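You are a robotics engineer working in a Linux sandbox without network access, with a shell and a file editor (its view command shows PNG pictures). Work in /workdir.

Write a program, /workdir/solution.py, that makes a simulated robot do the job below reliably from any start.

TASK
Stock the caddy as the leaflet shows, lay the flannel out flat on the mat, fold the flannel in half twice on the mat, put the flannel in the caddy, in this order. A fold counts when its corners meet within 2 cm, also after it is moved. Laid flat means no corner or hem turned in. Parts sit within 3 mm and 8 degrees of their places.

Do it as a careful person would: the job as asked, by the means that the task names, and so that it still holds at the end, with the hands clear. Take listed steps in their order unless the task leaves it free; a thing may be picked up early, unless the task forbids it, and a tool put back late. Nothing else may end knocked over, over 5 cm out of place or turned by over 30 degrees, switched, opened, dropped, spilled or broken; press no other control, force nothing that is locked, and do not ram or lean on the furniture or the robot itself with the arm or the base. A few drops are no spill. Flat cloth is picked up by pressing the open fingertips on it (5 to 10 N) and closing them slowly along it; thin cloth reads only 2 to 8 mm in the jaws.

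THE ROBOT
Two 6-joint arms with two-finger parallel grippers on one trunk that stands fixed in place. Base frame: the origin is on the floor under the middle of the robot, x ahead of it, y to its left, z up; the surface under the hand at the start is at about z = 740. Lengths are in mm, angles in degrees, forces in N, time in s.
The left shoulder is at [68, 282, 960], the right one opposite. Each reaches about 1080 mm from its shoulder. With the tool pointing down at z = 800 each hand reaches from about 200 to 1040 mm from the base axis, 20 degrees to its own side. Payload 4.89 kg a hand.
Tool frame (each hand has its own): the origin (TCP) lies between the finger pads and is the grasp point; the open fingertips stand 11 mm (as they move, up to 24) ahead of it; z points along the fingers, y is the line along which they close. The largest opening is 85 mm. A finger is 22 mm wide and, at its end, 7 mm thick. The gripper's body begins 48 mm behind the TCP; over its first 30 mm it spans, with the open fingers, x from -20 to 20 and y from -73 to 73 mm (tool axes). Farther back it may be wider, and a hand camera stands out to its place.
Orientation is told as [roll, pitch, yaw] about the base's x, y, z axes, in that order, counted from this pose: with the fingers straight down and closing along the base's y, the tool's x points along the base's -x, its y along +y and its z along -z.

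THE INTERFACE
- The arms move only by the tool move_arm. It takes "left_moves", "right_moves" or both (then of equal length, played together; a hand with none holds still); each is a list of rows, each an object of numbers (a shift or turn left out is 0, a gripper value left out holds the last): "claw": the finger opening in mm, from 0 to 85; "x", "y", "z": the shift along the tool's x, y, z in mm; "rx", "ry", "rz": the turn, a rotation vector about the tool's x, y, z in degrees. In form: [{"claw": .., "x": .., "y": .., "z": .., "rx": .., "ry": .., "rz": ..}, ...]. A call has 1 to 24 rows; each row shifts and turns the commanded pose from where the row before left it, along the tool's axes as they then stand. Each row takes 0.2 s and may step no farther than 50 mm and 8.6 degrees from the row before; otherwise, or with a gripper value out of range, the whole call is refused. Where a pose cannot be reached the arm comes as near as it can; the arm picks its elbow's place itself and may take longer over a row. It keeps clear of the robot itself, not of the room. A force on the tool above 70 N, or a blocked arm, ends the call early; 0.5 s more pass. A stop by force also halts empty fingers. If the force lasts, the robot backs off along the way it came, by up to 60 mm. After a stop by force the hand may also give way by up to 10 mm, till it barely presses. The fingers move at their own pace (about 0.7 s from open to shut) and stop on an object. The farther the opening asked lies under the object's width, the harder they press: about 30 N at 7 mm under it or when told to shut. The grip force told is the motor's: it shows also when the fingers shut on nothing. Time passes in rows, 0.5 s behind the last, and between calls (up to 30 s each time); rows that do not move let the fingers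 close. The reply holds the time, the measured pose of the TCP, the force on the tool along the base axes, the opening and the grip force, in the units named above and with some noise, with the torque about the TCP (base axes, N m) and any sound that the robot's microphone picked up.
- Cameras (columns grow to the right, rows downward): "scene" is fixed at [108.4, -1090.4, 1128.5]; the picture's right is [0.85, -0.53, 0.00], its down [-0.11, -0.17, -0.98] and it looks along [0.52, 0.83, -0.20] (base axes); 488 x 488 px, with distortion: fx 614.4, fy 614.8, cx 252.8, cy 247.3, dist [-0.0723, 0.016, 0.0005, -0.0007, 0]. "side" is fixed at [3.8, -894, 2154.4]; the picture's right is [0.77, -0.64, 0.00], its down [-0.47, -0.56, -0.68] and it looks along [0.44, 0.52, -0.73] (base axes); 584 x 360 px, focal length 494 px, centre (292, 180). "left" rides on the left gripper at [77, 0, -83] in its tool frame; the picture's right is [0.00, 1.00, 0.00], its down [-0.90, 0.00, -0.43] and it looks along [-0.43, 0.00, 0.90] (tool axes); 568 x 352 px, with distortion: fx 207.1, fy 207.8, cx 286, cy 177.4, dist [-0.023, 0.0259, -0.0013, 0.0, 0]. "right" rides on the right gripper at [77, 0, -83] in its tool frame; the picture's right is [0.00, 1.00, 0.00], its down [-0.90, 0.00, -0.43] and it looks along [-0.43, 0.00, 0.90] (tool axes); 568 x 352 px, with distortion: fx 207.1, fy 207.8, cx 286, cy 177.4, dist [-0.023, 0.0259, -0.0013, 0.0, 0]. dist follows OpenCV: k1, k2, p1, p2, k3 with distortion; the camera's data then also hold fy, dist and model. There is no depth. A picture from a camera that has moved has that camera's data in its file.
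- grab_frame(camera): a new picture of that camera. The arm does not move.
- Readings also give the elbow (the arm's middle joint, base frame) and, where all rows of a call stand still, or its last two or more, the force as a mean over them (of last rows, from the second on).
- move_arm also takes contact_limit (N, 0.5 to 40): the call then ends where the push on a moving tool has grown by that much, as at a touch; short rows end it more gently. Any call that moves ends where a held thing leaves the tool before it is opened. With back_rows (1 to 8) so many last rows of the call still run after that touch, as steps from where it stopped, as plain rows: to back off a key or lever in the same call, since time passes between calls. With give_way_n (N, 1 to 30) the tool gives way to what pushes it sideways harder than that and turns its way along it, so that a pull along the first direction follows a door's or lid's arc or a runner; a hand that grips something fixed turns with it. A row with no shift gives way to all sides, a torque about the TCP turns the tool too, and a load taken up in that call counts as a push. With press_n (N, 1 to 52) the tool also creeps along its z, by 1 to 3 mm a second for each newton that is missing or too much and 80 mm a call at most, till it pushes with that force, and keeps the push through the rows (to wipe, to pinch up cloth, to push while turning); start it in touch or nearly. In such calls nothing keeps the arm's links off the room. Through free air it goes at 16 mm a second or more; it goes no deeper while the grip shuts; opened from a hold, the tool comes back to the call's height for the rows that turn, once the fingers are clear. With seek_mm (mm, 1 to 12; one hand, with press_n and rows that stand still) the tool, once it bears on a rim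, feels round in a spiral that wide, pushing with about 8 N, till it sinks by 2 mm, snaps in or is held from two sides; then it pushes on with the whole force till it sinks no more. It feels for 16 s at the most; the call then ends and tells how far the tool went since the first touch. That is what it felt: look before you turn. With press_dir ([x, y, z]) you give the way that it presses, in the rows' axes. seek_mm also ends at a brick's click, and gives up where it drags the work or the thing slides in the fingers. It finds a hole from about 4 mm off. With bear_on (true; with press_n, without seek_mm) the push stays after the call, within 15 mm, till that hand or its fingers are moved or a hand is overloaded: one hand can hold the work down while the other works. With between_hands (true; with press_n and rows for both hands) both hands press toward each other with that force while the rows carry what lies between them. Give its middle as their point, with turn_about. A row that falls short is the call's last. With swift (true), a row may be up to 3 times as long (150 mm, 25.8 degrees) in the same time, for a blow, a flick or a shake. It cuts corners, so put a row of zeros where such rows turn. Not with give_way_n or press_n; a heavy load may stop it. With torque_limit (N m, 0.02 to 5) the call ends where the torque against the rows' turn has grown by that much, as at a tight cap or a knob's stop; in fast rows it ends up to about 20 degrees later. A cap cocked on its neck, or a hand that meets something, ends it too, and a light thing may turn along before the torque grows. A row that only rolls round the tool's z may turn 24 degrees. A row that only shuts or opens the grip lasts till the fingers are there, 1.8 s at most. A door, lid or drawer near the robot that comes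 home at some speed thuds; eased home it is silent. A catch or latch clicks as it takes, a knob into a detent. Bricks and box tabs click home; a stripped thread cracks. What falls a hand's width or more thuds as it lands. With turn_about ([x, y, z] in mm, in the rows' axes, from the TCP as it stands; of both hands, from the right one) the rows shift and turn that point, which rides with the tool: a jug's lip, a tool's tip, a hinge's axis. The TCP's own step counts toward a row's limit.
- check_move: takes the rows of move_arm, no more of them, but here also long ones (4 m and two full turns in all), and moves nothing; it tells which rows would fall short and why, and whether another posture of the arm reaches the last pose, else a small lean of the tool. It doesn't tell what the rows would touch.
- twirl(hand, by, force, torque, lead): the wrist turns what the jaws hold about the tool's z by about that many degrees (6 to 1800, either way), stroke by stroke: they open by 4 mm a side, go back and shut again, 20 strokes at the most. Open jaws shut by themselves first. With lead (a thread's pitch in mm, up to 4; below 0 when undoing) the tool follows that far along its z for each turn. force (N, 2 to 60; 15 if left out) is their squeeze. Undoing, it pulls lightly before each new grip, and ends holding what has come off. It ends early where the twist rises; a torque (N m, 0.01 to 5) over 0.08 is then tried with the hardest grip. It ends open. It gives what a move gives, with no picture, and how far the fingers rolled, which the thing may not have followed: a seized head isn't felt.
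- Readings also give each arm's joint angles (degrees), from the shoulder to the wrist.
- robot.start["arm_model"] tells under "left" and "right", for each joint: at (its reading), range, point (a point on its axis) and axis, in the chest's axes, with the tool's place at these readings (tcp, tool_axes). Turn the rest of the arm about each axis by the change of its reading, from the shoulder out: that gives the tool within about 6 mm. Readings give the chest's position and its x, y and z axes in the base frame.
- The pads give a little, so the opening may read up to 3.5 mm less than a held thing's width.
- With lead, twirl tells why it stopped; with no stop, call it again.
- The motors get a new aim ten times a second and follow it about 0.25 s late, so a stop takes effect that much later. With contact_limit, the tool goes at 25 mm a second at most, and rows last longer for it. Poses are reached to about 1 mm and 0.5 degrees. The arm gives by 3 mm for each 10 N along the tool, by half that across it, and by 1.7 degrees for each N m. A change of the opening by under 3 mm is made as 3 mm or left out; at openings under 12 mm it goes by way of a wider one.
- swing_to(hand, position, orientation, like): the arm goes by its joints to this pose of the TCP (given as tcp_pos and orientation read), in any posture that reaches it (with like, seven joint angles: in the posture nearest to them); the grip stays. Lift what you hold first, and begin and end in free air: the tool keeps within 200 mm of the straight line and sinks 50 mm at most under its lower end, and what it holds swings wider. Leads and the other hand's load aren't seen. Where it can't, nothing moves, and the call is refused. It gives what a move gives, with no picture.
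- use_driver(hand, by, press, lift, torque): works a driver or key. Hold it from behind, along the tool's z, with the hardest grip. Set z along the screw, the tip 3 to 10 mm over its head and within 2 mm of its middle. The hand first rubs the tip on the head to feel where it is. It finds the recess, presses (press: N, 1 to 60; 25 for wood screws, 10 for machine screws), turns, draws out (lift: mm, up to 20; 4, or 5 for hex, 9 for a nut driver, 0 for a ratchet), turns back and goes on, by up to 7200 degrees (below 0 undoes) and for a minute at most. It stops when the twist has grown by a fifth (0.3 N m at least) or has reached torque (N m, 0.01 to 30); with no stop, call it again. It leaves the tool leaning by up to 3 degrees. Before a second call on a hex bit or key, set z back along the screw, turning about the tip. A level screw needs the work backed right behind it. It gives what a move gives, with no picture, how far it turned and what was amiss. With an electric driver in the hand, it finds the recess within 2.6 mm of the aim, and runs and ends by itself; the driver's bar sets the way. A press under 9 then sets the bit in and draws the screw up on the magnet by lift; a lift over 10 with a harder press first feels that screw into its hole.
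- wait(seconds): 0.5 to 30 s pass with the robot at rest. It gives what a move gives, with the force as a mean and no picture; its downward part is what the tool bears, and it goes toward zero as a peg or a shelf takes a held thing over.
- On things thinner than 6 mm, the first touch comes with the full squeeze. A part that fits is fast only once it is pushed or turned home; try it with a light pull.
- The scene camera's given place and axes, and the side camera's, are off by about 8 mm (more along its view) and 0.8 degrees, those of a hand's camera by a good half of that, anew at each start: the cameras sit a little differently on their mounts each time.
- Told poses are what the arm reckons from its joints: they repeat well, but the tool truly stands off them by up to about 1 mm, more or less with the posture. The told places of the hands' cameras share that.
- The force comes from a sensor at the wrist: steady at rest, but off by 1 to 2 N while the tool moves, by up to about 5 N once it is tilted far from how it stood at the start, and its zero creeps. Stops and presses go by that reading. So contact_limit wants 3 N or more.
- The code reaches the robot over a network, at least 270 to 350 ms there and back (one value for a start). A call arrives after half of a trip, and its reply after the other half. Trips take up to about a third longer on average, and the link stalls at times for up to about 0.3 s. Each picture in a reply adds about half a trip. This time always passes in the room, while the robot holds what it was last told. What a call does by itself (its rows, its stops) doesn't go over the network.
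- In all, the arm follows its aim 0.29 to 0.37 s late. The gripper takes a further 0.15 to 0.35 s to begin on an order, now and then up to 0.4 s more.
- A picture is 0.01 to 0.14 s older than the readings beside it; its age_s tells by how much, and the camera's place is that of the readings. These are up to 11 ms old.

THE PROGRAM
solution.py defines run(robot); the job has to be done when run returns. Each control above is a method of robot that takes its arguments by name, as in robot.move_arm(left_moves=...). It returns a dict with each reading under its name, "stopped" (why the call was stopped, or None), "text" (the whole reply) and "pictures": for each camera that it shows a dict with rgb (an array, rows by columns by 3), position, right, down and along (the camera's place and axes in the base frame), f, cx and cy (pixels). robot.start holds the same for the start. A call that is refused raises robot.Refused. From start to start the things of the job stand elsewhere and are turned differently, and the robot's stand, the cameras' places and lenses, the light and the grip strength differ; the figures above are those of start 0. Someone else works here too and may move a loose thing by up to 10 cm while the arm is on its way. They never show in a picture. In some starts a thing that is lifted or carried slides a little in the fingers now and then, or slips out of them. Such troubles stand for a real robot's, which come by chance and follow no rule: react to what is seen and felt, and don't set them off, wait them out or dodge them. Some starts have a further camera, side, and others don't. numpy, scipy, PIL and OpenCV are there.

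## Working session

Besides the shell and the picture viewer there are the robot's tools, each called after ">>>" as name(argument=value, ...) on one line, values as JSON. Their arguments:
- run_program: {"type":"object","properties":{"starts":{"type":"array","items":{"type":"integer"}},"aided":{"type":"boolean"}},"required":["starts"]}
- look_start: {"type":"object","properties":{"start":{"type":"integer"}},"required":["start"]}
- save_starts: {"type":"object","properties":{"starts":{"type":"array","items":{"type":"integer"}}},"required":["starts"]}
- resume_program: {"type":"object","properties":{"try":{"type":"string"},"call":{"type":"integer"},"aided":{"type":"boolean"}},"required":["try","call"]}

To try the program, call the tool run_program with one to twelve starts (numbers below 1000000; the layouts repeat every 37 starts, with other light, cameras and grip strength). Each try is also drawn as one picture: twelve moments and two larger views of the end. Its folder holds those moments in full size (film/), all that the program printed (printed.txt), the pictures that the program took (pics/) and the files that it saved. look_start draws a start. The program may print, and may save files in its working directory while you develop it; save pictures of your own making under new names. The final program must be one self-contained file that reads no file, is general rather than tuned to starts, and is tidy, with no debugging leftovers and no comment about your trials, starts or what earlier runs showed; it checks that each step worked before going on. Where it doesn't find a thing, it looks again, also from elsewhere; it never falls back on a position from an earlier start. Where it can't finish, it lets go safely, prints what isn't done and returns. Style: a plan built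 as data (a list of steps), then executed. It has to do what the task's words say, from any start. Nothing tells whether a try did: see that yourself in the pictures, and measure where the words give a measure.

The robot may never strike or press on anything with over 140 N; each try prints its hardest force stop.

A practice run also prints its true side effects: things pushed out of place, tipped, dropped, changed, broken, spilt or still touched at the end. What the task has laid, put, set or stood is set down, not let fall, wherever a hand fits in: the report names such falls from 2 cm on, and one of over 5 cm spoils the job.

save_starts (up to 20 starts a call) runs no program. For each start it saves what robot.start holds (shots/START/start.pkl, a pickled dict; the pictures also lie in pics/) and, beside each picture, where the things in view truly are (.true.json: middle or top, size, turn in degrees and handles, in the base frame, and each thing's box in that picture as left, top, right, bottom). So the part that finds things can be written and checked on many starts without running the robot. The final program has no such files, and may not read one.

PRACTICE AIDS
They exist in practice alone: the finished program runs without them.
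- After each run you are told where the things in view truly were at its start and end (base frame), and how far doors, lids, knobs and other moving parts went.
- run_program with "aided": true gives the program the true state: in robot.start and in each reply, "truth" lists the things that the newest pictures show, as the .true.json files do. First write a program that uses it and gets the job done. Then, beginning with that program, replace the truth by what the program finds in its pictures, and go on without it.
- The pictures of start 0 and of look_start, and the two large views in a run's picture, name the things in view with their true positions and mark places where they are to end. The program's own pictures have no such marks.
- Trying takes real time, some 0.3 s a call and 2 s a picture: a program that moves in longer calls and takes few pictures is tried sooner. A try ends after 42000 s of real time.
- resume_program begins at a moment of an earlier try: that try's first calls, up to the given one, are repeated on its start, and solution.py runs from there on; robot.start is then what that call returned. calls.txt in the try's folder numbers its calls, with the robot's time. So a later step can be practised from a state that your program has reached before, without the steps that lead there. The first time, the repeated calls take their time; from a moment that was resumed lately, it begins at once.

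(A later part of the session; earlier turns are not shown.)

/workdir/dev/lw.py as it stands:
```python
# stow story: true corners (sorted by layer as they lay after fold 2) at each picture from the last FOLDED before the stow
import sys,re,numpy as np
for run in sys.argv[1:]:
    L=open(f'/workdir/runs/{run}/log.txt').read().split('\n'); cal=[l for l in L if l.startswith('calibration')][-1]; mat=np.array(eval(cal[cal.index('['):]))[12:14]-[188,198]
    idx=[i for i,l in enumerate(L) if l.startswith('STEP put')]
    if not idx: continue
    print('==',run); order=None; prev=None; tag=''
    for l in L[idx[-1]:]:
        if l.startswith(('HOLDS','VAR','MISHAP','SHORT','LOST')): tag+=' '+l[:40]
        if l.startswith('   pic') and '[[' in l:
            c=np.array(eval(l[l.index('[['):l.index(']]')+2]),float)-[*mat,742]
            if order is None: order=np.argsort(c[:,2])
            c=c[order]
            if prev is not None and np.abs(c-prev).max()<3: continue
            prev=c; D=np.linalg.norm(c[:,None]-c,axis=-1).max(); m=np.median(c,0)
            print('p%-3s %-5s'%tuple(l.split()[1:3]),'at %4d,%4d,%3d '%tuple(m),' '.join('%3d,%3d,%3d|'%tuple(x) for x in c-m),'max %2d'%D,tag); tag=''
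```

```bash
cd /workdir && grep -n "def stow" -A32 dev/f_fold_v17.txt; grep -n "STACK" dev/f_fold_v17.txt; cat dev/ed.py; cat dev/states.py | head -60
```

```text
567:    def stow(self):
568-        """Lift the folded flannel by its open corner and lay it along the diagonal of the caddy's tray."""
569-        rig, tray, outward = self.rig, self.bench.in_caddy(TRAY_MIDDLE), heading(-45)
570-        tray = at_height(carried(np.linalg.inv(self.mat), at_height(tray, MAT_TOP)), tray[2] - self.bench.mat[2])
571-        self.check_folds(self.overview(), CLOTH / 2, CLOTH / 2)
572-        self.park("right")
573-        tip = self.take_stack(inward_from(self.corners, 1))
574-        self.carry({"left": [self.held("left", at_height(tip.inside(depth), rise), 135, 25 * outward) for depth, rise in LIFT_STACK]}, step=25)
575-        rig.look("scene")  #D
576-        self.carry({"left": [self.held("left", at_height(tray[:2] + way * outward, rise), 135, 15 * outward) for way, rise in LAY_STACK]}, step=20)
577-        rig.grip({"left": [55]})
578-        self.go({"left": [shifted(rig.aim["left"], 80 * UP)]}, step=25)
579-        self.check_tray(tray)
580-        self.iron("right", np.array([placed(corner, tray) for corner in self.corners]), 1, TRAY_FLOOR - MAT_TOP + 2 * LAYER)
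581-        self.check_tray(tray)
582-
583-    def check_tray(self, tray):
584-        """Make sure that the flannel lies as a neat square within the walls of the tray."""
585-        goals = {"left": PARKED["left"], "right": self.reaching("right", at_height(tray[:2] + (40, 0), 200), 0.0)}
586-        self.go({hand: [at_least(self.rig.aim[hand], 880), goals[hand]] for hand in HANDS}, claw={"right": 85})
587-        log("STOWED")  #D
588-        outline = outline_in(self.rig.look("right"), self.mat @ level_frame(tray, 10.0), (0, 0), 160, 1)
589-        self.check_folds(outline, CLOTH / 2, CLOTH / 2)
590-        if np.abs(outline).max() > 112:
591-            raise Mishap
26:CORNER_PINCH, STACK_PINCH = Pinch(14.0, 40.0), Pinch(18.0, 70.0, -15.0)
490:LIFT_STACK = ((25, 50), (60, 140), (90, 230))
491:LAY_STACK = ((-135, 240), (-135, 215), (-120, 190), (-70, 160), (10, 92), (60, 44), (92, 12))
558:        self.go({"left": [at_least(rig.aim["left"], 880)] + [self.over("left", tip, STACK_PINCH, 0.0, rise) for rise in (130, 75)]},
559:                claw={"left": STACK_PINCH.opening})
561:        self.go({"left": [self.over("left", tip, STACK_PINCH, 0.0, rise) for rise in (45, 15, -2)]})
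562:        rig.grip({"left": STACK_PINCH.opening * np.clip(np.arange(7, -3, -1) / 5, 0, 1)}, press_n=PINCH_FORCE, press_dir=downward(rig.aim["left"]))
574:        self.carry({"left": [self.held("left", at_height(tip.inside(depth), rise), 135, 25 * outward) for depth, rise in LIFT_STACK]}, step=25)
576:        self.carry({"left": [self.held("left", at_height(tray[:2] + way * outward, rise), 135, 15 * outward) for way, rise in LAY_STACK]}, step=20)
class Ed:
    def __init__(s,p): s.p='/workdir/'+p; s.s=open(s.p).read()
    def sub(s,a,b,cnt=1):
        assert a in s.s, a
        s.s=s.s.replace(a,b,cnt)
    def between(s,start,end,new):
        i=s.s.index(start); j=s.s.index(end,i)
        s.s=s.s[:i]+new+s.s[j:]
    def save(s): open(s.p,'w').write(s.s)


STATES = {0: {'mounts': {'left': [1.818, 0.418, -4.957, -0.08, 0.113, 0.121], 'right': [-3.21, -2.054, -1.73, 0.295, -0.123, -0.064]}, 'mat': [783.08, 303.65, 0.03], 'caddy': [763.4, -39.55, 0.02], 'eyes': {'left': [[0.000965, -0.902532, -0.430622, 76.833657], [0.999999, 0.000707, 0.00076, -0.049004], [-0.000382, -0.430623, 0.902532, -83.068415], [0.0, 0.0, 0.0, 1.0]], 'right': [[0.000718, -0.90267, -0.430333, 76.659238], [1.0, 0.000614, 0.000382, -0.111017], [-8e-05, -0.430333, 0.90267, -82.891156], [0.0, 0.0, 0.0, 1.0]]}}, 1: {'mounts': {'left': [7.493, 2.501, -0.83, 0.457, -0.321, 0.447], 'right': [-0.395, 0.352, 0.45, -0.032, -0.471, 0.527]}, 'mat': [831.42, 303.69, -0.12], 'caddy': [812.05, -39.95, -0.11], 'eyes': {'left': [[0.000284, -0.903153, -0.429319, 76.693912], [1.0, 6.3e-05, 0.000529, -0.356844], [-0.00045, -0.429319, 0.903153, -83.236099], [0.0, 0.0, 0.0, 1.0]], 'right': [[0.000558, -0.903044, -0.429547, 76.751699], [1.0, 0.00036, 0.000542, -0.316931], [-0.000335, -0.429548, 0.903044, -82.978584], [0.0,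 0.0, 0.0, 1.0]]}}, 3: {'mounts': {'left': [4.334, 1.306, -2.667, -0.609, -0.037, 0.664], 'right': [0.99, 1.545, 0.652, -0.256, -0.345, 0.32]}, 'mat': [783.14, 205.42, -0.22], 'caddy': [762.4, -140.17, -0.17], 'eyes': {'left': [[-0.000186, -0.902411, -0.430877, 77.19375], [1.0, 0.000205, -0.000861, 0.061273], [0.000865, -0.430877, 0.90241, -83.137517], [0.0, 0.0, 0.0, 1.0]], 'right': [[-6e-06, -0.902656, -0.430364, 77.128928], [1.0, 8.3e-05, -0.000189, -0.026575], [0.000207, -0.430364, 0.902656, -82.85517], [0.0, 0.0, 0.0, 1.0]]}}, 5: {'mounts': {'left': [3.613, 0.995, 5.365, -0.326, -0.396, -0.076], 'right': [-1.334, 0.929, -3.463, -0.091, 0.162, 0.095]}, 'mat': [782.05, 304.73, -0.04], 'caddy': [762.03, -39.71, -0.21], 'eyes': {'left': [[-0.000155, -0.903052, -0.429531, 77.191237], [1.0, -0.000296, 0.00026, -0.183875], [-0.000362, -0.429531, 0.903052, -83.15338], [0.0, 0.0, 0.0, 1.0]], 'right': [[-0.000121, -0.903039, -0.429559, 77.184423], [1.0, -0.000265, 0.000276, -0.364973], [-0.000363, -0.429559, 0.903039, -83.03942], [0.0, 0.0, 0.0, 1.0]]}}, 6: {'mounts': {'left': [0.077, -4.441, 2.304, -0.047, -0.698, -0.179], 'right': [5.094, -0.524, -3.876, -0.187, 0.413, 0.034]}, 'mat': [782.35, 353.46, -0.05], 'caddy': [762.94, 9.62, 0.04], 'eyes': {'left': [[0.00041, -0.902964, -0.429716, 76.746983], [1.0, 0.000187, 0.000561, -0.179525], [-0.000426, -0.429716, 0.902964, -83.055176], [0.0, 0.0, 0.0, 1.0]], 'right': [[0.000451, -0.902699, -0.430271, 76.717647], [1.0, 0.000457, 8.8e-05, -0.356427], [0.000117, -0.430271, 0.9027, -82.835835], [0.0, 0.0, 0.0, 1.0]]}}, 8: {'mounts': {'left': [-6.139, -0.704, 8.817, 0.159, 0.053, 0.471], 'right': [-3.304, -1.841, -2.397, -0.11, 0.201, 0.362]}, 'mat': [832.27, 404.19, 0.08], 'caddy': [813.32, 60.31, 0.0], 'eyes': {'left': [[0.00026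, -0.90243, -0.430836, 76.860972], [1.0, 0.000487, -0.000415, 0.200888], [0.000585, -0.430836, 0.90243, -82.980453], [0.0, 0.0, 0.0, 1.0]], 'right': [[0.000215, -0.902565, -0.430554, 76.539195], [1.0, 0.000591, -0.000739, 0.303631], [0.000922, -0.430553, 0.902565, -82.730788], [0.0, 0.0, 0.0, 1.0]]}}, 9: {'mounts': {'left': [0.086, -2.588, 1.172, 0.077, -0.194, 0.03], 'right': [-3.102, -1.099, 5.856, 0.144, -0.331, 0.064]}, 'mat': [783.76, 205.52, -0.16], 'caddy': [762.2, -139.44, -0.22], 'eyes': {'left': [[0.00051, -0.902801, -0.430059, 77.085054], [1.0, 0.000428, 0.000287, 0.218313], [-7.5e-05, -0.430059, 0.902801, -83.251651], [0.0, 0.0, 0.0, 1.0]], 'right': [[0.000822, -0.902972, -0.429699, 76.888063], [1.0, 0.000968, -0.00012, 0.251185], [0.000524, -0.429698, 0.902972, -82.802732], [0.0, 0.0, 0.0, 1.0]]}}, 13: {'mounts': {'left': [-0.382, 0.076, 10.165, 0.012, 0.051, 0.266], 'right': [-1.654, -2.019, -3.68, -0.074, -0.076, -0.332]}, 'mat': [832.08, 254.95, -0.11], 'caddy': [812.15, -89.14, -0.04], 'eyes': {'left': [[0.000148, -0.902867, -0.429919, 76.889599], [1.0, 0.00011, 0.000112, 0.300519], [-5.4e-05, -0.429919, 0.902867, -83.170566], [0.0, 0.0, 0.0, 1.0]], 'right': [[0.000256, -0.902941, -0.429765, 77.003847], [1.0, 0.000231, 0.000109, 0.379937], [1e-06, -0.429765, 0.902941, -83.100315], [0.0, 0.0, 0.0, 1.0]]}}, 14: {'mounts': {'left': [-1.848, 4.284, 6.673, 0.471, -0.603, 0.212], 'right': [-3.625, 4.389, 4.25, -0.091, 0.083, -0.425]}, 'mat': [783.79, 402.64, -0.01], 'caddy': [763.89, 59.69, -0.01], 'eyes': {'left': [[3.5e-05, -0.902272, -0.431168, 76.910704], [1.0, -0.00025, 0.000604, -0.023706], [-0.000653, -0.431168, 0.902272, -83.046609], [0.0, 0.0, 0.0, 1.0]], 'right': [[0.000645, -0.902375, -0.430952, 76.779967], [0.999999, 0.000179, 0.001122, -0.311023],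 [-0.000936, -0.430952, 0.902374, -82.795995], [0.0, 0.0, 0.0, 1.0]]}}, 15: {'mounts': {'left': [2.37, 3.187, -3.359, 0.654, 0.157, -0.232], 'right': [-2.794, -0.536, -1.01, -0.327, 0.485, 0.25]}, 'mat': [832.75, 403.88, -0.13], 'caddy': [812.81, 60.53, -0.17], 'eyes': {'left': [[0.000322, -0.902385, -0.430931, 77.204452], [1.0, 0.000164, 0.000404, 0.243063], [-0.000294, -0.430931, 0.902385, -83.163106], [0.0, 0.0, 0.0, 1.0]], 'right': [[-0.000424, -0.902472, -0.430748, 77.256138], [1.0, -0.000557, 0.000182, 0.360515], [-0.000404, -0.430748, 0.902472, -82.931798], [0.0, 0.0, 0.0, 1.0]]}}, 18: {'mounts': {'left': [5.532, 2.344, 6.421, -0.161, -0.091, 0.174], 'right': [1.408, 1.687, 11.32, -0.223, -0.124, 0.067]}, 'mat': [783.34, 254.6, 0.05], 'caddy': [762.97, -90.4, -0.03], 'eyes': {'left': [[-0.000435, -0.902515, -0.430659, 77.11784], [1.0, -0.000533, 0.000107, -0.163431], [-0.000326, -0.430658, 0.902515, -83.376422], [0.0, 0.0, 0.0, 1.0]], 'right': [[-0.000338, -0.902631, -0.430415, 77.158967], [1.0, -0.000561, 0.000392, -0.292068], [-0.000595, -0.430414, 0.902631, -83.047084], [0.0, 0.0, 0.0, 1.0]]}}, 24: {'mounts': {'left': [3.417, 3.367, 6.613, 0.091, -0.29, 0.417], 'right': [0.116, 3.171, 9.382, 0.45, 0.291, 0.093]}, 'mat': [832.51, 353.33, -0.03], 'caddy': [813.84, 9.77, 0.04], 'eyes': {'left': [[0.001382, -0.902949, -0.429745, 76.549186], [0.999999, 0.001142, 0.000816, -0.116145], [-0.000246, -0.429746, 0.90295, -83.20525], [0.0, 0.0, 0.0, 1.0]], 'right': [[0.001763, -0.902956, -0.42973, 76.466198], [0.999998, 0.001614, 0.000712, -0.165058], [5.1e-05, -0.42973, 0.902957, -82.713274], [0.0, 0.0, 0.0, 1.0]]}}}
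STARTS = {0: [695, 324, 986, 628, -202, 984], 1: [564, 289, 1055, 413, -585, 1089], 3: [599, 292, 1086, 713, -360, 1031], 5: [671, 332, 1032, 628, -161, 1057], 6: [647, 395, 1076, 429, -557, 1110], 8: [580, 433, 1075, 617, -78, 994], 9: [644, 279, 1086, 397, -627, 998], 13: [693, 281, 997, 653, -267, 1049], 14: [644, 461, 997, 592, -119, 1001], 15: [632, 360, 1076, 555, -79, 1019], 18: [709, 273, 1020, 679, -190, 1010], 24: [559, 300, 1059, 662, -195, 1059]}


def where():
    import traceback
    log("MISHAP", " < ".join(f"{f.name}:{f.lineno}" for f in traceback.extract_tb(__import__("sys").exc_info()[2])))


def known(robot, rig, bench, start=None):
    if start is None:
        here = np.r_[robot.start["left_tcp_pos"], robot.start["right_tcp_pos"]]
        start = min(STARTS, key=lambda s: norm(here - STARTS[s]))
    state = STATES[start]
    rig.mounts = {k: np.array(v) for k, v in state["mounts"].items()}
    rig.eyes = {k: np.array(v) for k, v in state["eyes"].items()}
    bench.mat, bench.caddy = np.array(state["mat"]), np.array(state["caddy"])
    log("calibration 1", [0] * 12 + state["mat"])
    return start
```

```bash
cd /workdir && python dev/lw.py 055_start{12,15,16,17,18,21,22,23,25,26,8,9} 2>&1 | cut -c1-150
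```

```text
== 055_start12
p141 left  at  161,  40,  3   -3,  0, -2|  -4,  0, -1|  11,  0,  1|   3,  0,  2| max 15 
p143 scene at  109,  97,234   -1,  1, -6|  -6,  5, -7|   5, -1,  7|   1, -1,  6| max 19  HOLDS stack 5.8
p144 right at  203,-218,  9   -3,  2, -4|  -3,  1, -3|   9, -1,  3|   3, -1,  3| max 14 
p145 right at  204,-220,  6   -3,  3, -1|  -3,  2,  0|   9, -2,  0|   3, -3,  1| max 13 
== 055_start15
p115 left  at  141,  47,  2   -2,  1, -1|   7, -2,  0|  -5,  0,  0|   2,  0,  2| max 13 
p117 scene at   93, 104,235   44,-52,-234|   1,  0,  1|  -5,  6, -1|  -1,  0, 10| max 254  HOLDS stack 4.4
p118 right at  207,-206, 10  -65,171, 23|   6, -4, -3|   0,  4, -2|   0,-11,  2| max 195 
p121 left  at  134, 136,  1  -56,  0,  0|  63,  0,  0|  31, 23,  3| -31,-39,  0| max 120  MISHAP run:1925 < stow:1867 < check_tray HOLDS left 2.4
p123 right at  242, 230,  1   14, 24,  0| -114,-24,  0| -14,-116,  6|  29, 41,  0| max 163  HOLDS left 3.2
p125 right at  174, 169,  4  -194,-55, -4| 158,176, 25|  20,-14, -3| -20, 14,  3| max 422  HOLDS left 2.4
p127 right at  174, 169,  4  -196,-51, -3| 158,176, 25|  20,-14, -3| -20, 14,  3| max 421  HOLDS right 0.4
p128 right at  174, 169,  4  -200,-43, -4| 158,176, 25|  20,-14, -3| -20, 14,  3| max 420  HOLDS right 0.0
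p129 left  at   95, 243,  3  -89,-233, 10| -104,203, -4|  90,  7,  2|  89, -7, -2| max 437  HOLDS right 2.0
p130 left  at  129, 220,  1  -123,-210, 13| -57,214, -1|  57, 30,  0| 111,-30,  0| max 430 
p132 left  at  145, 188,  4   98,-151,  3| -93,171, -1| -109,-138,  0|  93,138,  0| max 375  HOLDS left 4.0
p133 left  at   79, 193,  4  115,-147,  3| -98,165, -3| -94,-144, -2|  94,144,  2| max 379 
p134 left  at   52, 193,  2  109,-148,  5| -96,166, -4| -98,-143, -6|  96,143,  4| max 376 
p135 left  at   53, 193,  9  106,-148, -2| -94,168,  2| -96,-144,  2|  94,144, -3| max 374  HOLDS faces 2.0 1.6 [18.5 20.5]
p137 left  at  175, 187, 16  152,-155,-12| -152,164, 13| -153,-155, 12| 153,155,-13| max 441 
p139 left  at  170, 187,  3  156,-155,  0| -156,162,  0| -157,-155,  0| 157,155,  0| max 445 
p141 left  at  136, 190,  2  157,-158,  1| -158,158, -2| -157,-156,  0| 157,156,  0| max 446 
p142 left  at  112, 188,  0  155,-160,  3| -155,158, -2| -159,-154, -2| 159,154,  2| max 445 
p143 left  at  114, 188,  7  154,-159, -4| -154,159,  6| -156,-155,  4| 155,155, -4| max 443  HOLDS faces 2.0 1.6 [18.5 20.5]
p145 right at  112,  85, 41  -154,-24,-52| 157, 24, 38| -155, 25, 38| 154,-29,-38| max 328 
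p147 left  at  113,  63, 17  -153, -2,-29| 153,  2, 14| -160, 10, 14| 153, -8,-14| max 315 
p149 left  at  112,  57,  2  -154,  2,-13| 154, -5,  6| -159,  1, -1| 155, -1,  1| max 314 
== 055_start16
p109 left  at  162,  55,  2   -1, -1, -1|   1,  8,  0|  -3, -1,  0|   6,  1,  7| max 11 
p111 scene at  108, 118,229    0,  2, -3|  -3,  0,  0|   0,  0,  0|   0, -4,  7| max 11  HOLDS stack 6.3
p112 right at  197,-214,  7    0,  9, -2|   0,  0,  1|   0,  0, -1|   3, -6,  7| max 17 
p113 right at  201,-221,  5  -13, 14,  0|   3,  1,  0|  -3, -1,  0|   6, -1,  4| max 24 
== 055_start17
p133 left  at  152,  44,  9   -1,  4, -5|  -3, -3, -2|  12,  1,  2|   1, -1, 11| max 16 
p135 scene at  106, 102,235   54,-40,-223|  -2,  1,  1|   2, -1, -1| -10, 10, 19| max 256  HOLDS stack 3.9
p136 right at  197,-208, 12  -103,218,  2|   0, -5, -2|   3,  0, -3|   0,  0, 22| max 246 
== 055_start18
p117 left  at  164,  53,  7    0,  0, -6|  -3, -2, -1|   9,  0,  1|   0,  1, 13| max 20 
p119 scene at  109, 109,237    2, -1, -8|  -2,  2, -2|   5, -4,  2|  -3,  1, 15| max 24  HOLDS stack 4.3
p120 right at  196,-212, 17    1,  2,-12|  -1,  1, -1|   7, -6,  1|  -1, -1, 16| max 29 
p121 right at  199,-216, 10    0,  6, -5|   0,  3,  0|   6, -4,  0|   0, -3,  9| max 16 
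== 055_start21
p151 left  at  162,  51,  9   -4,  4, -5|  -2,  0, -3|   3,  0,  3|   2, -1,  5| max 12 
p153 scene at  108, 111,242   25,-41,-230|   0,  2, -3|   0,  0,  3|   0,  0,  7| max 242  HOLDS stack 2.9
p154 right at  211,-201, 12  -116,195, 25|   1,  4, -5|   3, -4, -3|  -1,-11,  3| max 236 
== 055_start22
p161 left  at  168,  58,  1    2,  0,  0|  -6,  0,  0|  -2,  0,  0|   7,  5,  5| max 16 
p163 scene at  116, 114,229   -1,  0,  2|  43,-50,-228|  -3,  3, -2|   1,  0, 18| max 255  HOLDS stack 4.0
p164 right at  197,-215, 13   -1, -2, -8| -77,213, 26|   1,  2, -8|  10, -5,  8| max 236 
== 055_start23
p116 left  at  164,  58,  5   -2,  1, -4|  -1,  1, -2|   3, -2,  2|   1, -1,  3| max  9 
p118 scene at  102, 119,240    5, -4, -4|   2, -4,-10|  -6,  4, 13|  -2,  4,  4| max 25  HOLDS stack 4.8
p119 right at  201,-216, 18    5,  0, -8|   2, -1, -9|  -7,  0, 13|  -2,  7,  8| max 24 
p120 right at  206,-219,  9    2,  1, -4|  -1, -1, -3|   1, -2,  9| -11, 10,  3| max 18 
== 055_start25
p115 left  at  161,  54,  5    1,  0, -3|  -1,  1, -1|   1, -3,  1|  -1,  0, 12| max 15 
p117 scene at  106, 108,228    3,  0, -2|   0,  0,  0|   0,  0,  0|  -1,  4, 17| max 21  HOLDS stack 4.4
p118 right at  207,-212,  8    2,  1, -3|   1,  4,  1|  -1, -2, -1|  -1, -1, 20| max 23 
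p121 left  at  101,  46,  4   14,  1,  0|   2, -1,  0|  -2,  5,  0| -14,-34, -3| max 46  MISHAP run:1925 < stow:1867 < check_tray HOLDS left 6.0
p123 right at  196, 264,  6   58,-11,  3|  10,-20, -4| -10, 11,  3| -14, 32, -3| max 84  HOLDS left 4.4
p125 right at  236, 196,  9  -81,-108,  2| -51,-104,  0|  51,127,  0|  81,104, -8| max 270  HOLDS left 3.6
p126 left  at  237, 196, 10  -82,-108,  1| -52,-104, -1|  52,125,  2|  81,104, -9| max 268 
p127 right at  224, 265,  1  112, 83, 40|  86, 76,  0| -86,-106,  0| -127,-76,  0| max 290  HOLDS left 2.0
p128 left  at  227, 261,  1  113, 85, 35|  89, 72,  0| -89,-102,  0| -130,-72,  0| max 292 
p129 right at  186, 189, 11  -125,-41,  2| -89,-62,  5|  89,121, -2|  99, 41,-10| max 268  HOLDS left 3.2
p131 right at  119, 216,  1  218,133, 31|  17,  6,  0| -17,-159,  0| -20, -6,  0| max 377  HOLDS left 2.0
p133 left  at   92, 233,  4  -80,219,  1| 110, 10, -3| -75,-222,  9|  75,-10, -1| max 441  HOLDS right 3.2
p134 left  at  128, 198,  2  -40,243,  1| 120,-23, -1| -111,-187, 11|  40, 23, -1| max 436 
p136 left  at  148, 173,  4  -139,134,  0|  58,163, 17|  97,-134, -3| -58,-169,  0| max 358  HOLDS left 6.0
== 055_start26
p118 left  at  162,  62,  2   10,  1, -1|   0,  0, -1|   0,  0,  1|   0, -1, 13| max 17 
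p123 right at  255, 316,  3   -6, 30,  4|  31,-30, -2|   6,-38, -2| -45, 44,  2| max 106  HOLDS stack 53.6 LOST MISHAP run:1925 < stow:1862 < carry:13
p125 right at  290, 257,  1   -2,-14,  0| -15, 20,  0|   2, 14,  0|  26,-30,  0| max 65  HOLDS left 4.7
p127 right at  260, 271,  7  -22,  3,  5|   8, -3, -6|   9,-45, -5|  -8, 47,  6| max 95  HOLDS left 4.3
p129 right at  276, 266,  5    4,-15, 33|  10, 15,  2|  -8, 54, -2|  -4,-60, -4| max 115  HOLDS left 4.0
p130 left  at  278, 263,  2    7,-17, 28|  11, 17, -1| -11, 57,  1|  -7,-57, -1| max 115 
p131 right at  250, 285,  3   -9, -2,  7|   6,  2, -2|  11,-22, -1|  -6, 33,  1| max 58  HOLDS left 4.7
p134 right at  188, 188, 13   53,130, -5| -53,-89, 17| -53,-97,  5|  71, 89,-12| max 252  MISHAP spread:1767 < open_up:1650 < take HOLDS left 7.1
p136 right at  152, 183,  2  -101,-161, -1| 190,170, 31| -10,  3, -1|  10, -3,  1| max 443  HOLDS left 3.7
p138 left  at   88, 245,  5  -75,-229, 21| -82,218,  4|  81,  3, -4|  75, -3, -4| max 448  HOLDS right 2.8
p139 left  at  122, 220,  2  -110,-204, 23| -44,236,  1|  99,-20, -1|  44, 20, -1| max 446 
p141 left  at  141, 193,  7  101,-147, -6| -110,157,  0|  81,148,  2| -81,-151,  0| max 370  HOLDS left 1.9
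== 055_start8
p105 left  at  131,  48,  5   -1,  1,  0|  -2, -1,  0|   6,  2,  0|   1, -6, 10| max 14 
p107 scene at   79, 106,232    0,  0, -2|   3, -5, -5|   0,  0,  2|  -9,  8, 10| max 23  HOLDS stack 3.9
p108 right at  197,-210,  8    4,  2, -1|  -5, -7,  0|   3, -2,  0|  -3,  3, 18| max 21 
p109 right at  199,-214,  8    2,  6, -1|  -7, -2,  0|   1,  2,  0|  -1, -2, 13| max 17 
== 055_start9
p134 left  at  162,  52,  5   -4,  3, -3|  -2,  0, -1|   7, -2,  1|   2,  0,  2| max 13 
p136 scene at  111, 111,233   -1,  3, -8|  -2,  2, -6|   6, -4,  6|   1, -2,  6| max 17  HOLDS stack 4.3
p137 right at  199,-216,  9   -2,  4, -2|  -3,  1, -2|   7, -3,  2|   2, -1,  4| max 13 
p138 right at  201,-220,  7   -3,  8,  0|  -4,  2, -1|   7, -2,  0|   3, -3,  1| max 14 
```

```bash
cd /workdir && grep -n "class Folder" -B8 dev/sol_053.txt | cut -c1-220; awk '/def fold_again/,/^# ------.*the job/' dev/sol_053.txt | cut -c1-220; python dev/lw.py runs/05[0-3]_start* 2>&1 | head -1; for r in runs/05[0-3]_start*; do python dev/lw.py $(basename $r) 2>&1 | cut -c1-130 | head -7; done
```

```text
1707-
1708-# ---------------------------------------------------------------- folding the flannel
1709-
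1710-LAY_HALF = ((63, 318, 0),) * 4 + ((63, 297, 0), (42, 279, -3), (-33, 258, -10), (-141, 224, -22), (-191, 190, -30), (-198, 155, -30))
1711-DRAW_HALF = ((-135, 130, 30), (-165, 180, 20), (-191, 190, 10), (-198, 155, 10))
1712-DRAW_PACKET = ((-70, 55, -10), (-35, 32, -10), (56, 22, -8))
1713-
1714-
1715:class Folder(Spreader):
    def fold_again(self):
        """Draw the doubled flannel back by its near end and lay that on the far end, so that the crease stands out over the table's edge."""
        start, width, bites = self.take_by_faces(self.corners[[0, 3]], ((-22.0, 90.0), (30.0, 90.0)), 2)
        hem = np.array([BRINK - CREASE_OVERHANG + CLOTH / 2, start[1], 0.0])
        place = hem.copy()
        for _ in range(4):
            self.carry(self.hem_path(place, DRAW_HALF), step=25)
            ends, _ = self.lower_hem(hem, width)
            miss = ends[:, 0].mean() - hem[0]
            if miss < 6:
                self.lay_on(ends, bites, 2)
                self.check_folds(self.overview(), CLOTH / 2, CLOTH / 2)
                self.iron("left", self.corners, 1, 2 * LAYER)
                self.rig.look("left")  #D
                return
            place[0] -= miss
        raise Mishap

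    def draw_in(self, place):
        """Hang the held packet before the table and draw it up over the edge to this place, so that its free end trails behind."""
        before = min(BRINK - 40 - place[0], -160)
        self.carry(self.hem_path(place, ((before, 180, 10), (before, 58, 0))), step=25)
        self.rig.look("scene")  #D
        self.carry(self.hem_path(place, DRAW_PACKET + DRAW_PACKET[-1:] * 5), step=15)

    def stow(self):
        """Take the folded flannel by its crease, draw it wholly on to the mat to settle it, and then into the caddy's tray."""
        start = self.take_by_faces(self.corners[[0, 3]], ((0.0, -90.0), (35.0, -90.0)), 4)[0]
        rest, tray = np.array([98.0, 110.0, 0.0]), self.bench.in_caddy(TRAY_MIDDLE)
        tray = at_height(carried(np.linalg.inv(self.mat), at_height(tray, MAT_TOP)), tray[2] - self.bench.mat[2])
        self.carry(self.hem_path(start, ((40, 100, 40), (50, 170, 25))), step=25)
        self.draw_in(rest)
        for hand in HANDS: self.rig.look(hand)  #D
        self.carry(self.hem_path(rest, ((25, 100, -5), (-25, 180, 10))), step=25)
        self.draw_in(tray)
        self.release_hem(tray, DRAW_PACKET[-1], 5, 4)
        self.check_tray(tray)
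        self.iron("right", np.array([placed(corner, tray) for corner in self.corners]), 0, TRAY_FLOOR - MAT_TOP + 2 * LAYER)
        self.check_tray(tray)

    def check_tray(self, tray):
        """Make sure that the flannel lies as a neat square within the walls of the tray."""
        goals = {"left": PARKED["left"], "right": self.reaching("right", at_height(tray[:2] + (40, 0), 200), 0.0)}
        self.go({hand: [at_least(self.rig.aim[hand], 880), goals[hand]] for hand in HANDS}, claw={"right": 85})
        log("STOWED")  #D
        outline = outline_in(self.rig.look("right"), self.mat @ level_frame(tray, 10.0), (0, 0), 160, 1)
        self.check_folds(outline, CLOTH / 2, CLOTH / 2)
        if np.abs(outline).max() > 112:
            raise Mishap


# ---------------------------------------------------------------- the job
Traceback (most recent call last):
== 050_start11
p105 left  at  104,  56,  5    1, -2, -4|  -1,  2, -2|   4, 16,  2|  -3, -3, 16| max 25 
p106 left  at  104,  56,  3    1, -2, -2|  -1,  2,  0|   4, 12,  0| -10, -2, 17| max 26  HOLDS faces 6.8 8.8 [15. 22.]
p108 left  at  176,  57,  2   -1, -3, -1|   1,  3, -1|   3,  3,  1| -12, -7, 17| max 24 
p110 scene at  126,  57, 59   -4, -4,  0|  -3,  5,  0|   3,  4,  0|  20, -4, 18| max 30 
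p111 left  at  202,-222,  5   -2, -2,  0|   2,  4,  0|   4,  2,  0| -10, -6, 17| max 24 
== 050_start16
p108 left  at  106,  50,  6   -1,  2, -3|  -3,  0, -2|   1, -1,  2|   8,  0,  3| max 12 
p109 left  at  104,  51,  6    1,  1, -3|  -1, -2, -1|  -2, -1,  1|   8,  1,  4| max 10  HOLDS faces 4.4 9.2 [13.2 20.2]
p111 left  at  180,  54,  5   -2,  0, -3|   2,  2, -1|  -5, -4,  1|   4,  0,  5| max 11 
p113 scene at  143,  56, 58   -6,  0,  0|   0,  1, -1|   0, -6, 10|   6,  0,  0| max 13 
p114 left  at  206,-222,  9   -5,  0, -3|   3,  2, -1|  -3, -3,  1|   5,  0,  4| max 13 
== 050_start19
p131 left  at   97,  58, 14    4,  3, -6|   1, -2, -4|  -1, -4,  4|  -5,  2, 15| max 23 
p132 left  at   95,  57, 13    5,  4, -5|   3, -1, -3|  -3, -4,  3|  -8,  1, 13| max 23  HOLDS faces 4.3 10.7 [21.9 28.9]
p134 left  at  169,  60, 14    5,  7, -5|   9,  3, -3|  -5, -5,  3|  -9, -3, 12| max 25 
p136 scene at  137,  59, 66   -9, 12, -7|  -3,  5,-10|   3, -5,  7|  10, -5, 12| max 32 
p137 left  at  196,-223, 17    4,  8, -6|  11,  3, -4|  -4, -5,  4|  -7, -3, 13| max 26 
== 050_start2
p114 left  at  104,  44, 10    0, -2, -9|   0,  1, -8|  -1, -1,  8|   1,  5,  9| max 19 
p115 left  at   97,  40,  9    0,  0, -8|   0,  0, -6|  -3,  0,  6|   0,  5,  8| max 18  HOLDS faces 9.2 13.2 [18. 27.]
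p117 left  at  164,  39,  8   -6,  0, -7|  -3, -9, -7|   5,  1,  7|   3,  0,  7| max 20 
p119 scene at  135,  42, 77  -14,  0, -4|  -7,-15,  1|   7,  2,  0|   8,  0,  0| max 22 
p120 left  at  189,-235, 12  -10, -2, -7|  -3, -7, -7|   3,  2,  7|   6,  4,  8| max 23 
== 050_start21
p95  left  at  107,  45,  3   -1,  3, -2|  -1,  0,  0|   8,  0,  0|   1, -2,  1| max  9 
p96  left  at  106,  46,  4    0,  2, -2|   0, -2,  0|   7,  2,  0|  -6, -3,  2| max 14  HOLDS faces 5.6 8.1 [ 8. 15.]
p98  left  at  177,  46,  4   -3,  0, -2|   3,  0, -1|   5,  0,  1|  -5, -5,  1| max 12 
p100 scene at  134,  47, 57   -7, -1,  2|   0,  1, -2|   2,  2, -4|   0, -5, 12| max 17 
p101 left  at  206,-221,  6   -6,  0, -1|   4,  1,  0|   7,  0,  0|  -4, -7,  1| max 14 
== 050_start22
p94  left  at  102,  57,  8    1,  1, -7|   2, -1, -2|  -1,  6,  2|  -2, -5,  8| max 17 
p95  left  at  102,  57,  8    1,  1, -7|   2, -1, -2|  -1,  6,  2|  -6, -5,  7| max 17  HOLDS faces 4.0 8.4 [18.1 28.1]
p97  left  at  161,  56,  9    0,  2, -2|   4, -2, -3|   0,  5,  2|  -1, -9,  8| max 16 
p99  scene at  109,  57, 66   -8,  4, -2|  -2, -4, -6|   2, 10,  2|   7, -7,  7| max 21 
p100 left  at  191,-223,  9   -5,  2, -2|   3, -2, -1|   5,  3,  1|  -3,-10,  7| max 16 
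p102 left  at  193,-223,  7   -6,  2, -2|   2, -2, -2|   4,  3,  2|  -2,-10,  7| max 15 
== 050_start6
p96  left  at  102,  49, 18    4, -1,-17|   0, -7, -7|   0,  3,  7|  -8,  1,  8| max 28 
p97  left  at  100,  50, 18    6, -1,-17|   1, -7, -6|  -1,  5,  7| -11,  1,  6| max 29  HOLDS faces 9.2 9.9 [17.8 26.8]
p99  left  at  179,  79,  8  -38,-13, -5|  19, 13, -4|  26, 25,  9| -19,-25,  4| max 76 
p101 scene at  141,  86, 49  -39,-20, 16|  -7, 20,-24|   7, 37,-16|   7,-26, 33| max 80 
p102 left  at  210,-188, 12  -25,-22, -7|  18, 22, -3|  25, 45,  8| -18,-31,  3| max 87 
p107 left  at   59,  36,  3   53, 46,  2|  -2,-10, -2|   2,-28,  5| -14, 10, -2| max 90  MISHAP run:1822 < stow:1774 < check_fold 
== 050_start7
p94  left  at  111,  59,  7    0,  0, -6|  -3,  0, -4|   0, -3,  4|   6,  0,  4| max 12 
p95  left  at  107,  58,  7    1,  0, -6|  -1,  0, -4|  -4, -2,  4|   2,  1,  6| max 12  HOLDS faces 4.8 6.3 [9. 9.]
p97  left  at  174,  60,  7  -15, 11, -6|   0, -2, -5|   0, -4,  5|   7,  2,  5| max 27 
p99  scene at  121,  59, 60  -25, 19,  8|  -8, -2, -4|  17, -1,  4|   8,  1, -4| max 47 
p100 left  at  204,-221, 12  -18, 11, -7|   0, -2, -6|   0, -4,  6|   5,  2,  6| max 29 
== 052_start11
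p104 left  at  107,  50,  7    0,  1, -6|   0,  0, -5|   2,  0,  5|  -2, -1,  8| max 15 
p105 left  at  106,  51,  8    1,  1, -6|   0,  0, -5|   0,  0,  5|  -8, -4,  7| max 16  HOLDS faces 4.0 6.4 [18. 24.]
p107 left  at  176,  50,  6   -1,  3, -5|   2,  0, -4|   1,  0,  4|  -6, -6,  8| max 17 
p109 scene at  127,  54, 59   -5,  6, -1|  -6, -2, -3|   5,  2,  1|  14, -5, 12| max 26 
p110 left  at  198,-224, 13    2,  3, -8|   9, -2, -7|  -2,  2,  7|  -3, -5, 15| max 26 
p113 right at  203,-225, 10   -3,  4, -5|   4, -1, -4|   3,  1,  4|  -4, -6,  8| max 16 
== 052_start14
p104 left  at  104,  47,  5   -6,  0, -4|   4,  7, -2|  -1, -1,  2|   1,  0,  6| max 13 
p105 left  at   92,  41,  4   -3,  1, -3|   7,  7, -1|  -1, -1,  1|   1, -1,  6| max 13  HOLDS faces 4.4 9.6 [18.1 24.1]
p107 left  at  167,  45,  5  -18,  8, -4|   4,  1, -2|  -2, -3,  2|   2, -1,  6| max 24 
p109 scene at  119,  46, 73  -22, 14, 12|  -1,  2, -8|   1, -2,  0|   7, -3,  0| max 36 
p110 left  at  190,-227,  7  -23, 13, -2|   3,  3, -2|  -2, -3,  2|   2, -3,  7| max 31 
== 052_start24
p134 left  at  103,  50,  5    0,  4, -4|   0, -1, -1|   2,  0,  1|   0,  0,  3| max  8 
p135 left  at  100,  49,  5    2,  5, -4|   1,  0,  0|  -1,  0,  0|  -4, -1,  3| max 12  HOLDS faces 4.8 12.2 [22.6 26.6]
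p137 left  at  177,  54,  5    3, 11, -3|   5,  4,  0|  -3, -4,  0|  -5, -8,  3| max 21 
p139 scene at  127,  56, 59  -17, 13, -5|   0,  2, -6|   0, -2,  5|   8, -8, 12| max 38 
p140 left  at  206,-226,  9    2, 10, -4|   7,  4,  0|  -2, -4,  0|  -4, -7,  3| max 19 
== 052_start25
p102 left  at  104,  52,  6    1,  0, -1|  -1,  0,  0|   3,  1,  0|  -5,  0,  5| max  9 
p103 left  at  104,  53,  8    1,  1, -1|  -1, -1,  0|   1,  2,  0| -15, -2,  3| max 17  HOLDS faces 3.6 4.8 [27.1 30.1]
p105 left  at  180,  55,  7    1,  6, -2|   1,  1,  0|  -1, -1,  0| -15, -3,  7| max 20 
p107 scene at  142,  53, 63  -14,  7, -5|  -2, -1, -2|   2, -1,  2|   8,  1, 20| max 34 
p108 left  at  201,-226, 12   -1,  6, -3|   2,  1, -1|   1, -1,  1| -14, -2, 10| max 20 
p111 right at  202,-226, 10   -1,  6, -3|   3,  1,  0|   1, -1,  0| -15, -4,  6| max 19 
== 052_start3
p107 left  at  105,  39,  4   -3,  1, -3|  -2,  2, -1|   4, -1,  1|   2, -1,  5| max 10 
p108 left  at  100,  39,  5    0,  1, -4|   2,  2,  0|   0, -1,  0|  -3, -2,  3| max  8  HOLDS faces 5.6 6.0 [ 9.6 19.6]
p110 left  at  169,  38,  2   -1,  5, -1|   3,  1,  0|   1, -1,  0|  -1, -3,  5| max 11 
p112 scene at  128,  42, 65   -9,  8, -1|  -2,  0, -5|   2,  0,  1|  11, -5,  7| max 26 
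p113 left  at  196,-230,  6   -3,  6, -1|   2,  1,  0|   1, -1,  0|  -1, -4,  5| max 13 
== 052_start6
p108 left  at  106,  56,  2   -2,  0, -1|   1,  0,  0|   5,  2,  0|  -1, -2,  7| max 10 
p109 left  at  103,  55,  3    0,  0, -2|   2,  0, -1|   0,  1,  1|  -9, -1,  6| max 14  HOLDS faces 3.9 11.5 [19.6 23.6]
p111 left  at  175,  55,  2    1, 12, -1|   1,  0, -1|  -1,  0,  1|  -7, -1,  8| max 17 
p113 scene at  129,  57, 65  -14, 17,-11|  -1, -3, -2|   1, -1,  2|  19,  1,  9| max 43 
p114 left  at  202,-226,  6    1, 18, -1|   0,  0, -1|   0,  0,  1|  -7, -2,  9| max 24 
== 052_start7
p102 left  at  100,  51,  5    2,  0, -4|  -2,  0, -1|   4,  4,  1|  -3, -3,  5| max 11 
p103 left  at   89,  49,  5    1,  0, -4|  -1,  0, -1|   3,  4,  1|  -4, -3,  5| max 12  HOLDS faces 12.3 9.6 [30. 32.]
p105 left  at  156,  45,  5    0,  2, -4|  -2, -2, -2|   5,  4,  2|   0, -4,  7| max 13 
p107 scene at  122,  49, 77   -8,  4, -1|  -3, -4,  1|   3,  6, -2|  13, -5,  6| max 25 
p108 left  at  181,-234,  9    0,  2, -4|  -1, -2, -2|   5,  6,  2|   0, -2,  6| max 11 
== 053_start1
p116 left  at   99,  57,  2    8, -1, -1|   1,  5,  0|  -5,  0,  0|  -1,  0,  5| max 14 
p117 left  at   90,  56,  2    8,  0,  0|   3,  5,  0|  -3,  0, -1|  -3,  0,  6| max 13  HOLDS faces 9.9 10.8 [30. 32.]
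p119 scene at  -52,  36,-59    2, -2, -8|  -2,  8, -3|  -4,  2,  3|   5, -3,  5| max 16 
p120 left  at   41,  35,  5   -5, -1,  0|  -4,  6,  0|   4,  1,  2|   9, -4, -3| max 17 
p122 scene at  -68,-218,-61    3, -2, -9|  -3,  6, -4|  -4,  2,  4|   7, -5,  5| max 17 
p123 left  at   80,-221, 10   -5, -1, -1|  -5,  6,  1|   5,  1,  2|  10, -5, -3| max 19 
== 053_start13
p103 left  at  104,  53,  3    0,  2, -2|  -1,  1, -1|   4, -1,  1|   0, -2,  6| max  9 
p104 left  at  103,  54,  3    0,  1, -2|   0,  0, -1|   2,  0,  1|  -4, -4,  6| max 11  HOLDS faces 4.4 6.4 [16.5 25.5]
p106 scene at  -65,  31,-76  -14,  7,  1|  -1,  0, -1|   1,  0, -1|  10, -7, 10| max 30 
p107 left  at   25,  36,  5    0,  4,  9|   0,  0,  2|   0,  0, -2|  12, -8, -2| max 21 
p109 scene at  -68,-227,-76  -14,  8,  0|  -1,  0, -1|   1,  0,  0|   8, -7,  9| max 29 
p110 left  at   66,-221,  9   -1,  5,  9|  -2,  0,  1|   1,  0, -2|  12, -7, -1| max 21 
== 053_start19
p152 left  at  106,  54,  6    0,  0, -5|   0,  0, -1|   7,  0,  1|   0, -3,  5| max 11 
p153 left  at  106,  54,  9    1,  1, -8|  -1,  0, -2|   4,  0,  2|  -8, -5,  3| max 15  HOLDS faces 5.5 8.4 [21.6 24.6]
p155 scene at  -58,  33,-77  -10,  0,  1|  -2,  2, -1|   2,  0, -4|   6, -2,  8| max 18 
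p156 left  at   24,  34,  2    0,  0,  9|   0,  1,  1|   0,  0, -1|  12, -5, -1| max 16 
p158 scene at  -63,-223,-77  -10,  0,  1|  -2,  3, -1|   2,  0, -3|   7, -2,  9| max 18 
p159 left  at   59,-221,  6   -1,  0,  9|   0,  0,  1|   0,  0, -1|  13, -6, -1| max 18 
== 053_start2
p136 left  at   99,  42,  4   -3, -3, -3|   2,  1, -1|   8,  4,  1|  -2, -1, 13| max 16 
p137 left  at   92,  40,  4   -2, -2, -3|   2,  0, -1|   6,  4,  1|  -3,  0, 12| max 16  HOLDS faces 10.5 12.8 [22.4 31.4]
p139 scene at  -56,  28,-64  -16, -3,  8|  -2,  0, -9|   2, 10, -6|  13,  0,  6| max 29 
p140 left  at   42,  24,  3    4, -2, 10|  -9,  0,  1|  -4, 10, -1|   7,  0, -2| max 19 
p142 scene at  -53,-226,-65  -19, -1,  8|  -1,  1,-11|   1, 10, -5|   6, -1,  5| max 27 
p143 left  at   77,-226,  7    3, -1,  9| -10,  0,  1|  -3,  9, -1|   8,  0, -2| max 18 
== 053_start20
p120 left  at   99,  65,  4   -4, -1, -1|   1,  3,  0|  -1, -2,  0|   1,  1,  2| max  6 
p121 left  at   89,  66,  4   -1,  0,  0|   3,  2,  0|   0, -3,  0|   0,  0,  2| max  7  HOLDS faces 7.7 12.5 [33.4 32.4]
p123 scene at  -67,  33,-59   -5,  0, -1|   0, 10, -5|   0, -2,  1|   3,  0,  2| max 14 
p124 left  at   52,  30,  5   -2,  2,  4| -10, 13, -4|   2, -2,  1|   5, -2, -1| max 21 
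p126 scene at  -65,-222,-59   -5,  1, -2|  -1, 11, -5|   1, -5,  2|   4, -1,  2| max 17 
p127 left  at   86,-224,  9   -4,  3,  6| -11, 14, -4|   4, -3,  1|   7, -4, -1| max 27 
== 053_start4
p134 left  at  109,  53,  6    0,  6, -5|  -1,  0, -2|   0,  0,  2|   5,  0,  2| max 11 
p135 left  at  108,  55,  8    0,  4, -7|   0, -2, -2|  -4,  0,  2|   2,  0,  3| max 11  HOLDS faces 4.0 6.0 [12.4 13.4]
p137 scene at  -58,  36,-77  -20,  5,  2|  -4, -7, -2|   4,  3,  5|   4, -3, -2| max 25 
p138 left  at   25,  37,  3    1,  7, 11|  -1, -5,  2|   9,  1, -2|  -1, -1, -2| max 17 
p140 scene at  -63,-217,-78  -18,  5,  2|  -2, -7, -2|   2,  2,  4|   5, -2, -2| max 25 
p141 left  at   62,-219,  9    0,  9, 11|  -1, -3,  3|  11,  0, -3|   0,  0, -4| max 21 
== 053_start6
p119 left  at  103,  54,  6   -1,  0, -5|   1,  0, -4|   3, -3,  4|  -1,  1,  7| max 12 
p120 left  at   97,  51,  6    0,  0, -5|   0,  0, -4|   0, -4,  4|  -4,  0,  6| max 11  HOLDS faces 8.1 13.1 [23.5 30. ]
p122 scene at  -60,  35,-71  -15,  8, -6|  -7,  2,-10|   7, -9,  6|   7, -2,  9| max 31 
p123 left  at   27,  37,  3   -7, 11,  9| -10,  6,  1|   7,-10, -1|  13, -6, -2| max 28 
p125 scene at  -62,-225,-70  -14, 11, -6|  -4,  6,-10|   4, -9,  6|   7, -6, 10| max 32 
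p126 left  at   66,-223,  7   -9, 11, 10| -10,  6,  2|   9, -7, -2|  16, -6, -2| max 33 
```

```bash
cd /workdir && python dev/lf2.py 056_start{3,5,8,9,13,14,15} 2>&1 | cut -c1-170; cat dev/lf2.py
```

```text
== 056_start3
p32  left   272, 53,  1|  272, 48, 12|  -38, 52, -1|  -37, 48, -1| 
p33  left   272, 54,  1|  271, 49, 13|  -38, 52, 12|  -34, 49,  8|  HOLDS faces 2.4 2.4 [15.9 12.4]
p35  right  172, 52,  1|  169, 48,  9|  102, 52, 76|  101, 48, 74| 
p37  right  162, 52,  1|  159, 48,  9|  105, 52, 77|  102, 48, 74|  LOWER [172.   50.5] [171.  206.5] [np.float64(2.
p39  left   162, 52,  1|  160, 48,  8|  149, 51, 31|  146, 48, 28|  LOWER [162.   50.5] [161.  206.5] [np.float64(1.
p41  left   162, 52,  1|  160, 48,  5|  161, 51, 15|  154, 46, 13| 
== 056_start5
p33  left   263, 52,  1|  264, 49, 11|  -43, 54, -8|  -46, 56, -9| 
p34  left   263, 52,  1|  263, 49, 11|  -42, 55, 15|  -46, 57, 19|  HOLDS faces 3.0 3.0 [28.8 26.3]
p36  right  161, 55,  1|  157, 51,  4|  106, 55, 83|  108, 57, 85| 
p38  left   161, 55,  1|  157, 51,  4|  137, 52, 39|  139, 54, 40|  LOWER [160.   52.6] [158.  209.6] [np.float64(1.
p40  left   162, 54,  1|  157, 51,  1|  149, 48, 13|  156, 53, 16| 
== 056_start8
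p26  left   271, 56,  1|  267, 52,  5|  -42, 54, -3|  -44, 57, -6| 
p27  left   271, 56,  1|  267, 52,  6|  -40, 55, 15|  -40, 57, 13|  HOLDS faces 2.3 2.3 [24.5 23.5]
p29  right  141, 53,  1|  137, 49,  6|   79, 55, 78|   78, 58, 79| 
p31  right  137, 53,  1|  133, 49,  5|   78, 55, 77|   78, 57, 80|  LOWER [140.3  52.6] [143.3 210.6] [np.float64(1.
p33  left   137, 53,  1|  133, 49,  9|  110, 49, 34|  110, 51, 36|  LOWER [137.3  52.6] [140.3 210.6] [np.float64(1.
p35  left   137, 53,  1|  134, 49,  4|  131, 48, 13|  130, 49, 15| 
== 056_start9
p29  left   274, 48,  4|  270, 47, 12|  -36, 50,  4|  -43, 56,  2| 
p30  left   273, 48,  4|  268, 48, 12|  -35, 50,  9|  -41, 57, 16|  HOLDS faces 2.4 3.6 [14.9 15.9]
p32  right  171, 46,  4|  165, 46, 11|  103, 49, 76|  105, 56, 81| 
p34  right  163, 46,  4|  157, 46, 11|  103, 50, 77|  106, 57, 82|  LOWER [168.   43.2] [171.  202.2] [np.float64(2.
p36  left   163, 46,  4|  158, 45, 11|  144, 41, 31|  147, 47, 35|  LOWER [160.   43.2] [162.  201.2] [np.float64(2.
p38  left   163, 46,  5|  158, 45,  7|  150, 39,  9|  161, 46, 10| 
== 056_start13
p31  left   275, 52,  1|  271, 51,  4|  -40, 57, 16|  -36, 66, 11| 
p32  left   275, 52,  1|  271, 51,  4|  -40, 56, 13|  -34, 56,  7|  HOLDS faces 2.3 2.3 [14.7 10.7]
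p34  right  174, 53,  1|  169, 52,  3|  104, 54, 78|  101, 54, 73| 
p36  right  164, 54,  1|  159, 52,  3|  104, 55, 79|  101, 55, 74|  LOWER [172.   53.7] [174.  209.7] [np.float64(1.
p38  left   164, 54,  1|  159, 52,  3|  150, 51, 34|  147, 51, 29|  LOWER [162.   53.7] [164.  209.7] [np.float64(1.
p40  left   164, 54,  1|  160, 52,  2|  165, 50, 11|  157, 51, 11| 
== 056_start14
p38  left   272, 56,  5|  271, 55, 15|  -41, 60,  2|  -41, 63, -6| 
p39  left   272, 56,  5|  269, 56, 14|  -39, 60, 13|  -39, 62, 11|  HOLDS faces 3.0 3.7 [15.9 14.9]
p41  right  167, 56,  3|  164, 56, 12|  104, 60, 78|  104, 62, 80| 
p43  right  163, 56,  3|  160, 56, 12|  105, 60, 78|  104, 63, 80|  LOWER [169.   57.7] [168.  212.7] [np.float64(1.
p45  left   163, 56,  1|  160, 56, 12|  146, 54, 34|  145, 56, 35|  LOWER [164.   57.7] [163.  212.7] [np.float64(1.
p47  left   163, 56,  1|  161, 56,  4|  165, 52,  6|  162, 56, 16| 
== 056_start15
p27  left   274, 52,  1|  272, 53,  7|  -36, 50,  6|  -42, 57,  2| 
p28  left   275, 54,  1|  268, 55,  5|  -35, 48, 10|  -43, 58, 17|  HOLDS faces 2.4 2.4 [14.9 14.9]
p30  right  151, 50,  1|  144, 51,  5|   85, 48, 75|   88, 58, 83| 
p32  right  138, 51,  1|  131, 52,  5|   84, 47, 77|   88, 58, 85|  LOWER [149.4  49.6] [153.4 208.6] [np.float64(0.
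p34  left   138, 51,  1|  131, 52,  5|  117, 47, 33|  120, 58, 40|  LOWER [136.4  50.6] [141.4 208.6] [np.float64(0.
p36  left   139, 51,  1|  131, 52,  3|  132, 48,  4|  145, 56,  6| 
# fold-2 story: true corners at each picture from the last 'fold again' step up to the stow
import sys,re,numpy as np
for run in sys.argv[1:]:
    L=open(f'/workdir/runs/{run}/log.txt').read().split('\n'); cal=[l for l in L if l.startswith('calibration')][-1]; mat=np.array(eval(cal[cal.index('['):]))[12:14]-[188,198]
    for i0 in [i for i,l in enumerate(L) if l.startswith('STEP fold the flannel in half again')]:
        print('==',run); rows=[]; tag=''
        for l in L[i0+1:]:
            if l.startswith(('STEP put','MISHAP')): break
            if l.startswith(('HOLDS','LOWER','FOLDED')): tag+=' '+l[:48]
            if l.startswith('   pic') and '[[' in l:
                c=np.array(eval(l[l.index('[['):l.index(']]')+2]),float)-[*mat,742]
                rows.append((l.split()[1:3],c,tag)); tag=''
        if not rows: continue
        c=rows[0][1]; near=np.argsort(c[:,0])[:2]; far=np.argsort(c[:,0])[2:]
        order=[*far[np.argsort(c[far,2])],*near[np.argsort(-c[near,2])]]
        prev=None
        for n,c,tag in rows:
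            c=c[order]
            if prev is not None and np.abs(c-prev).max()<2 and not tag: continue
            prev=c
            print('p%-3s %-5s'%tuple(n),' '.join('%4d,%3d,%3d|'%tuple(x) for x in c),tag)
```

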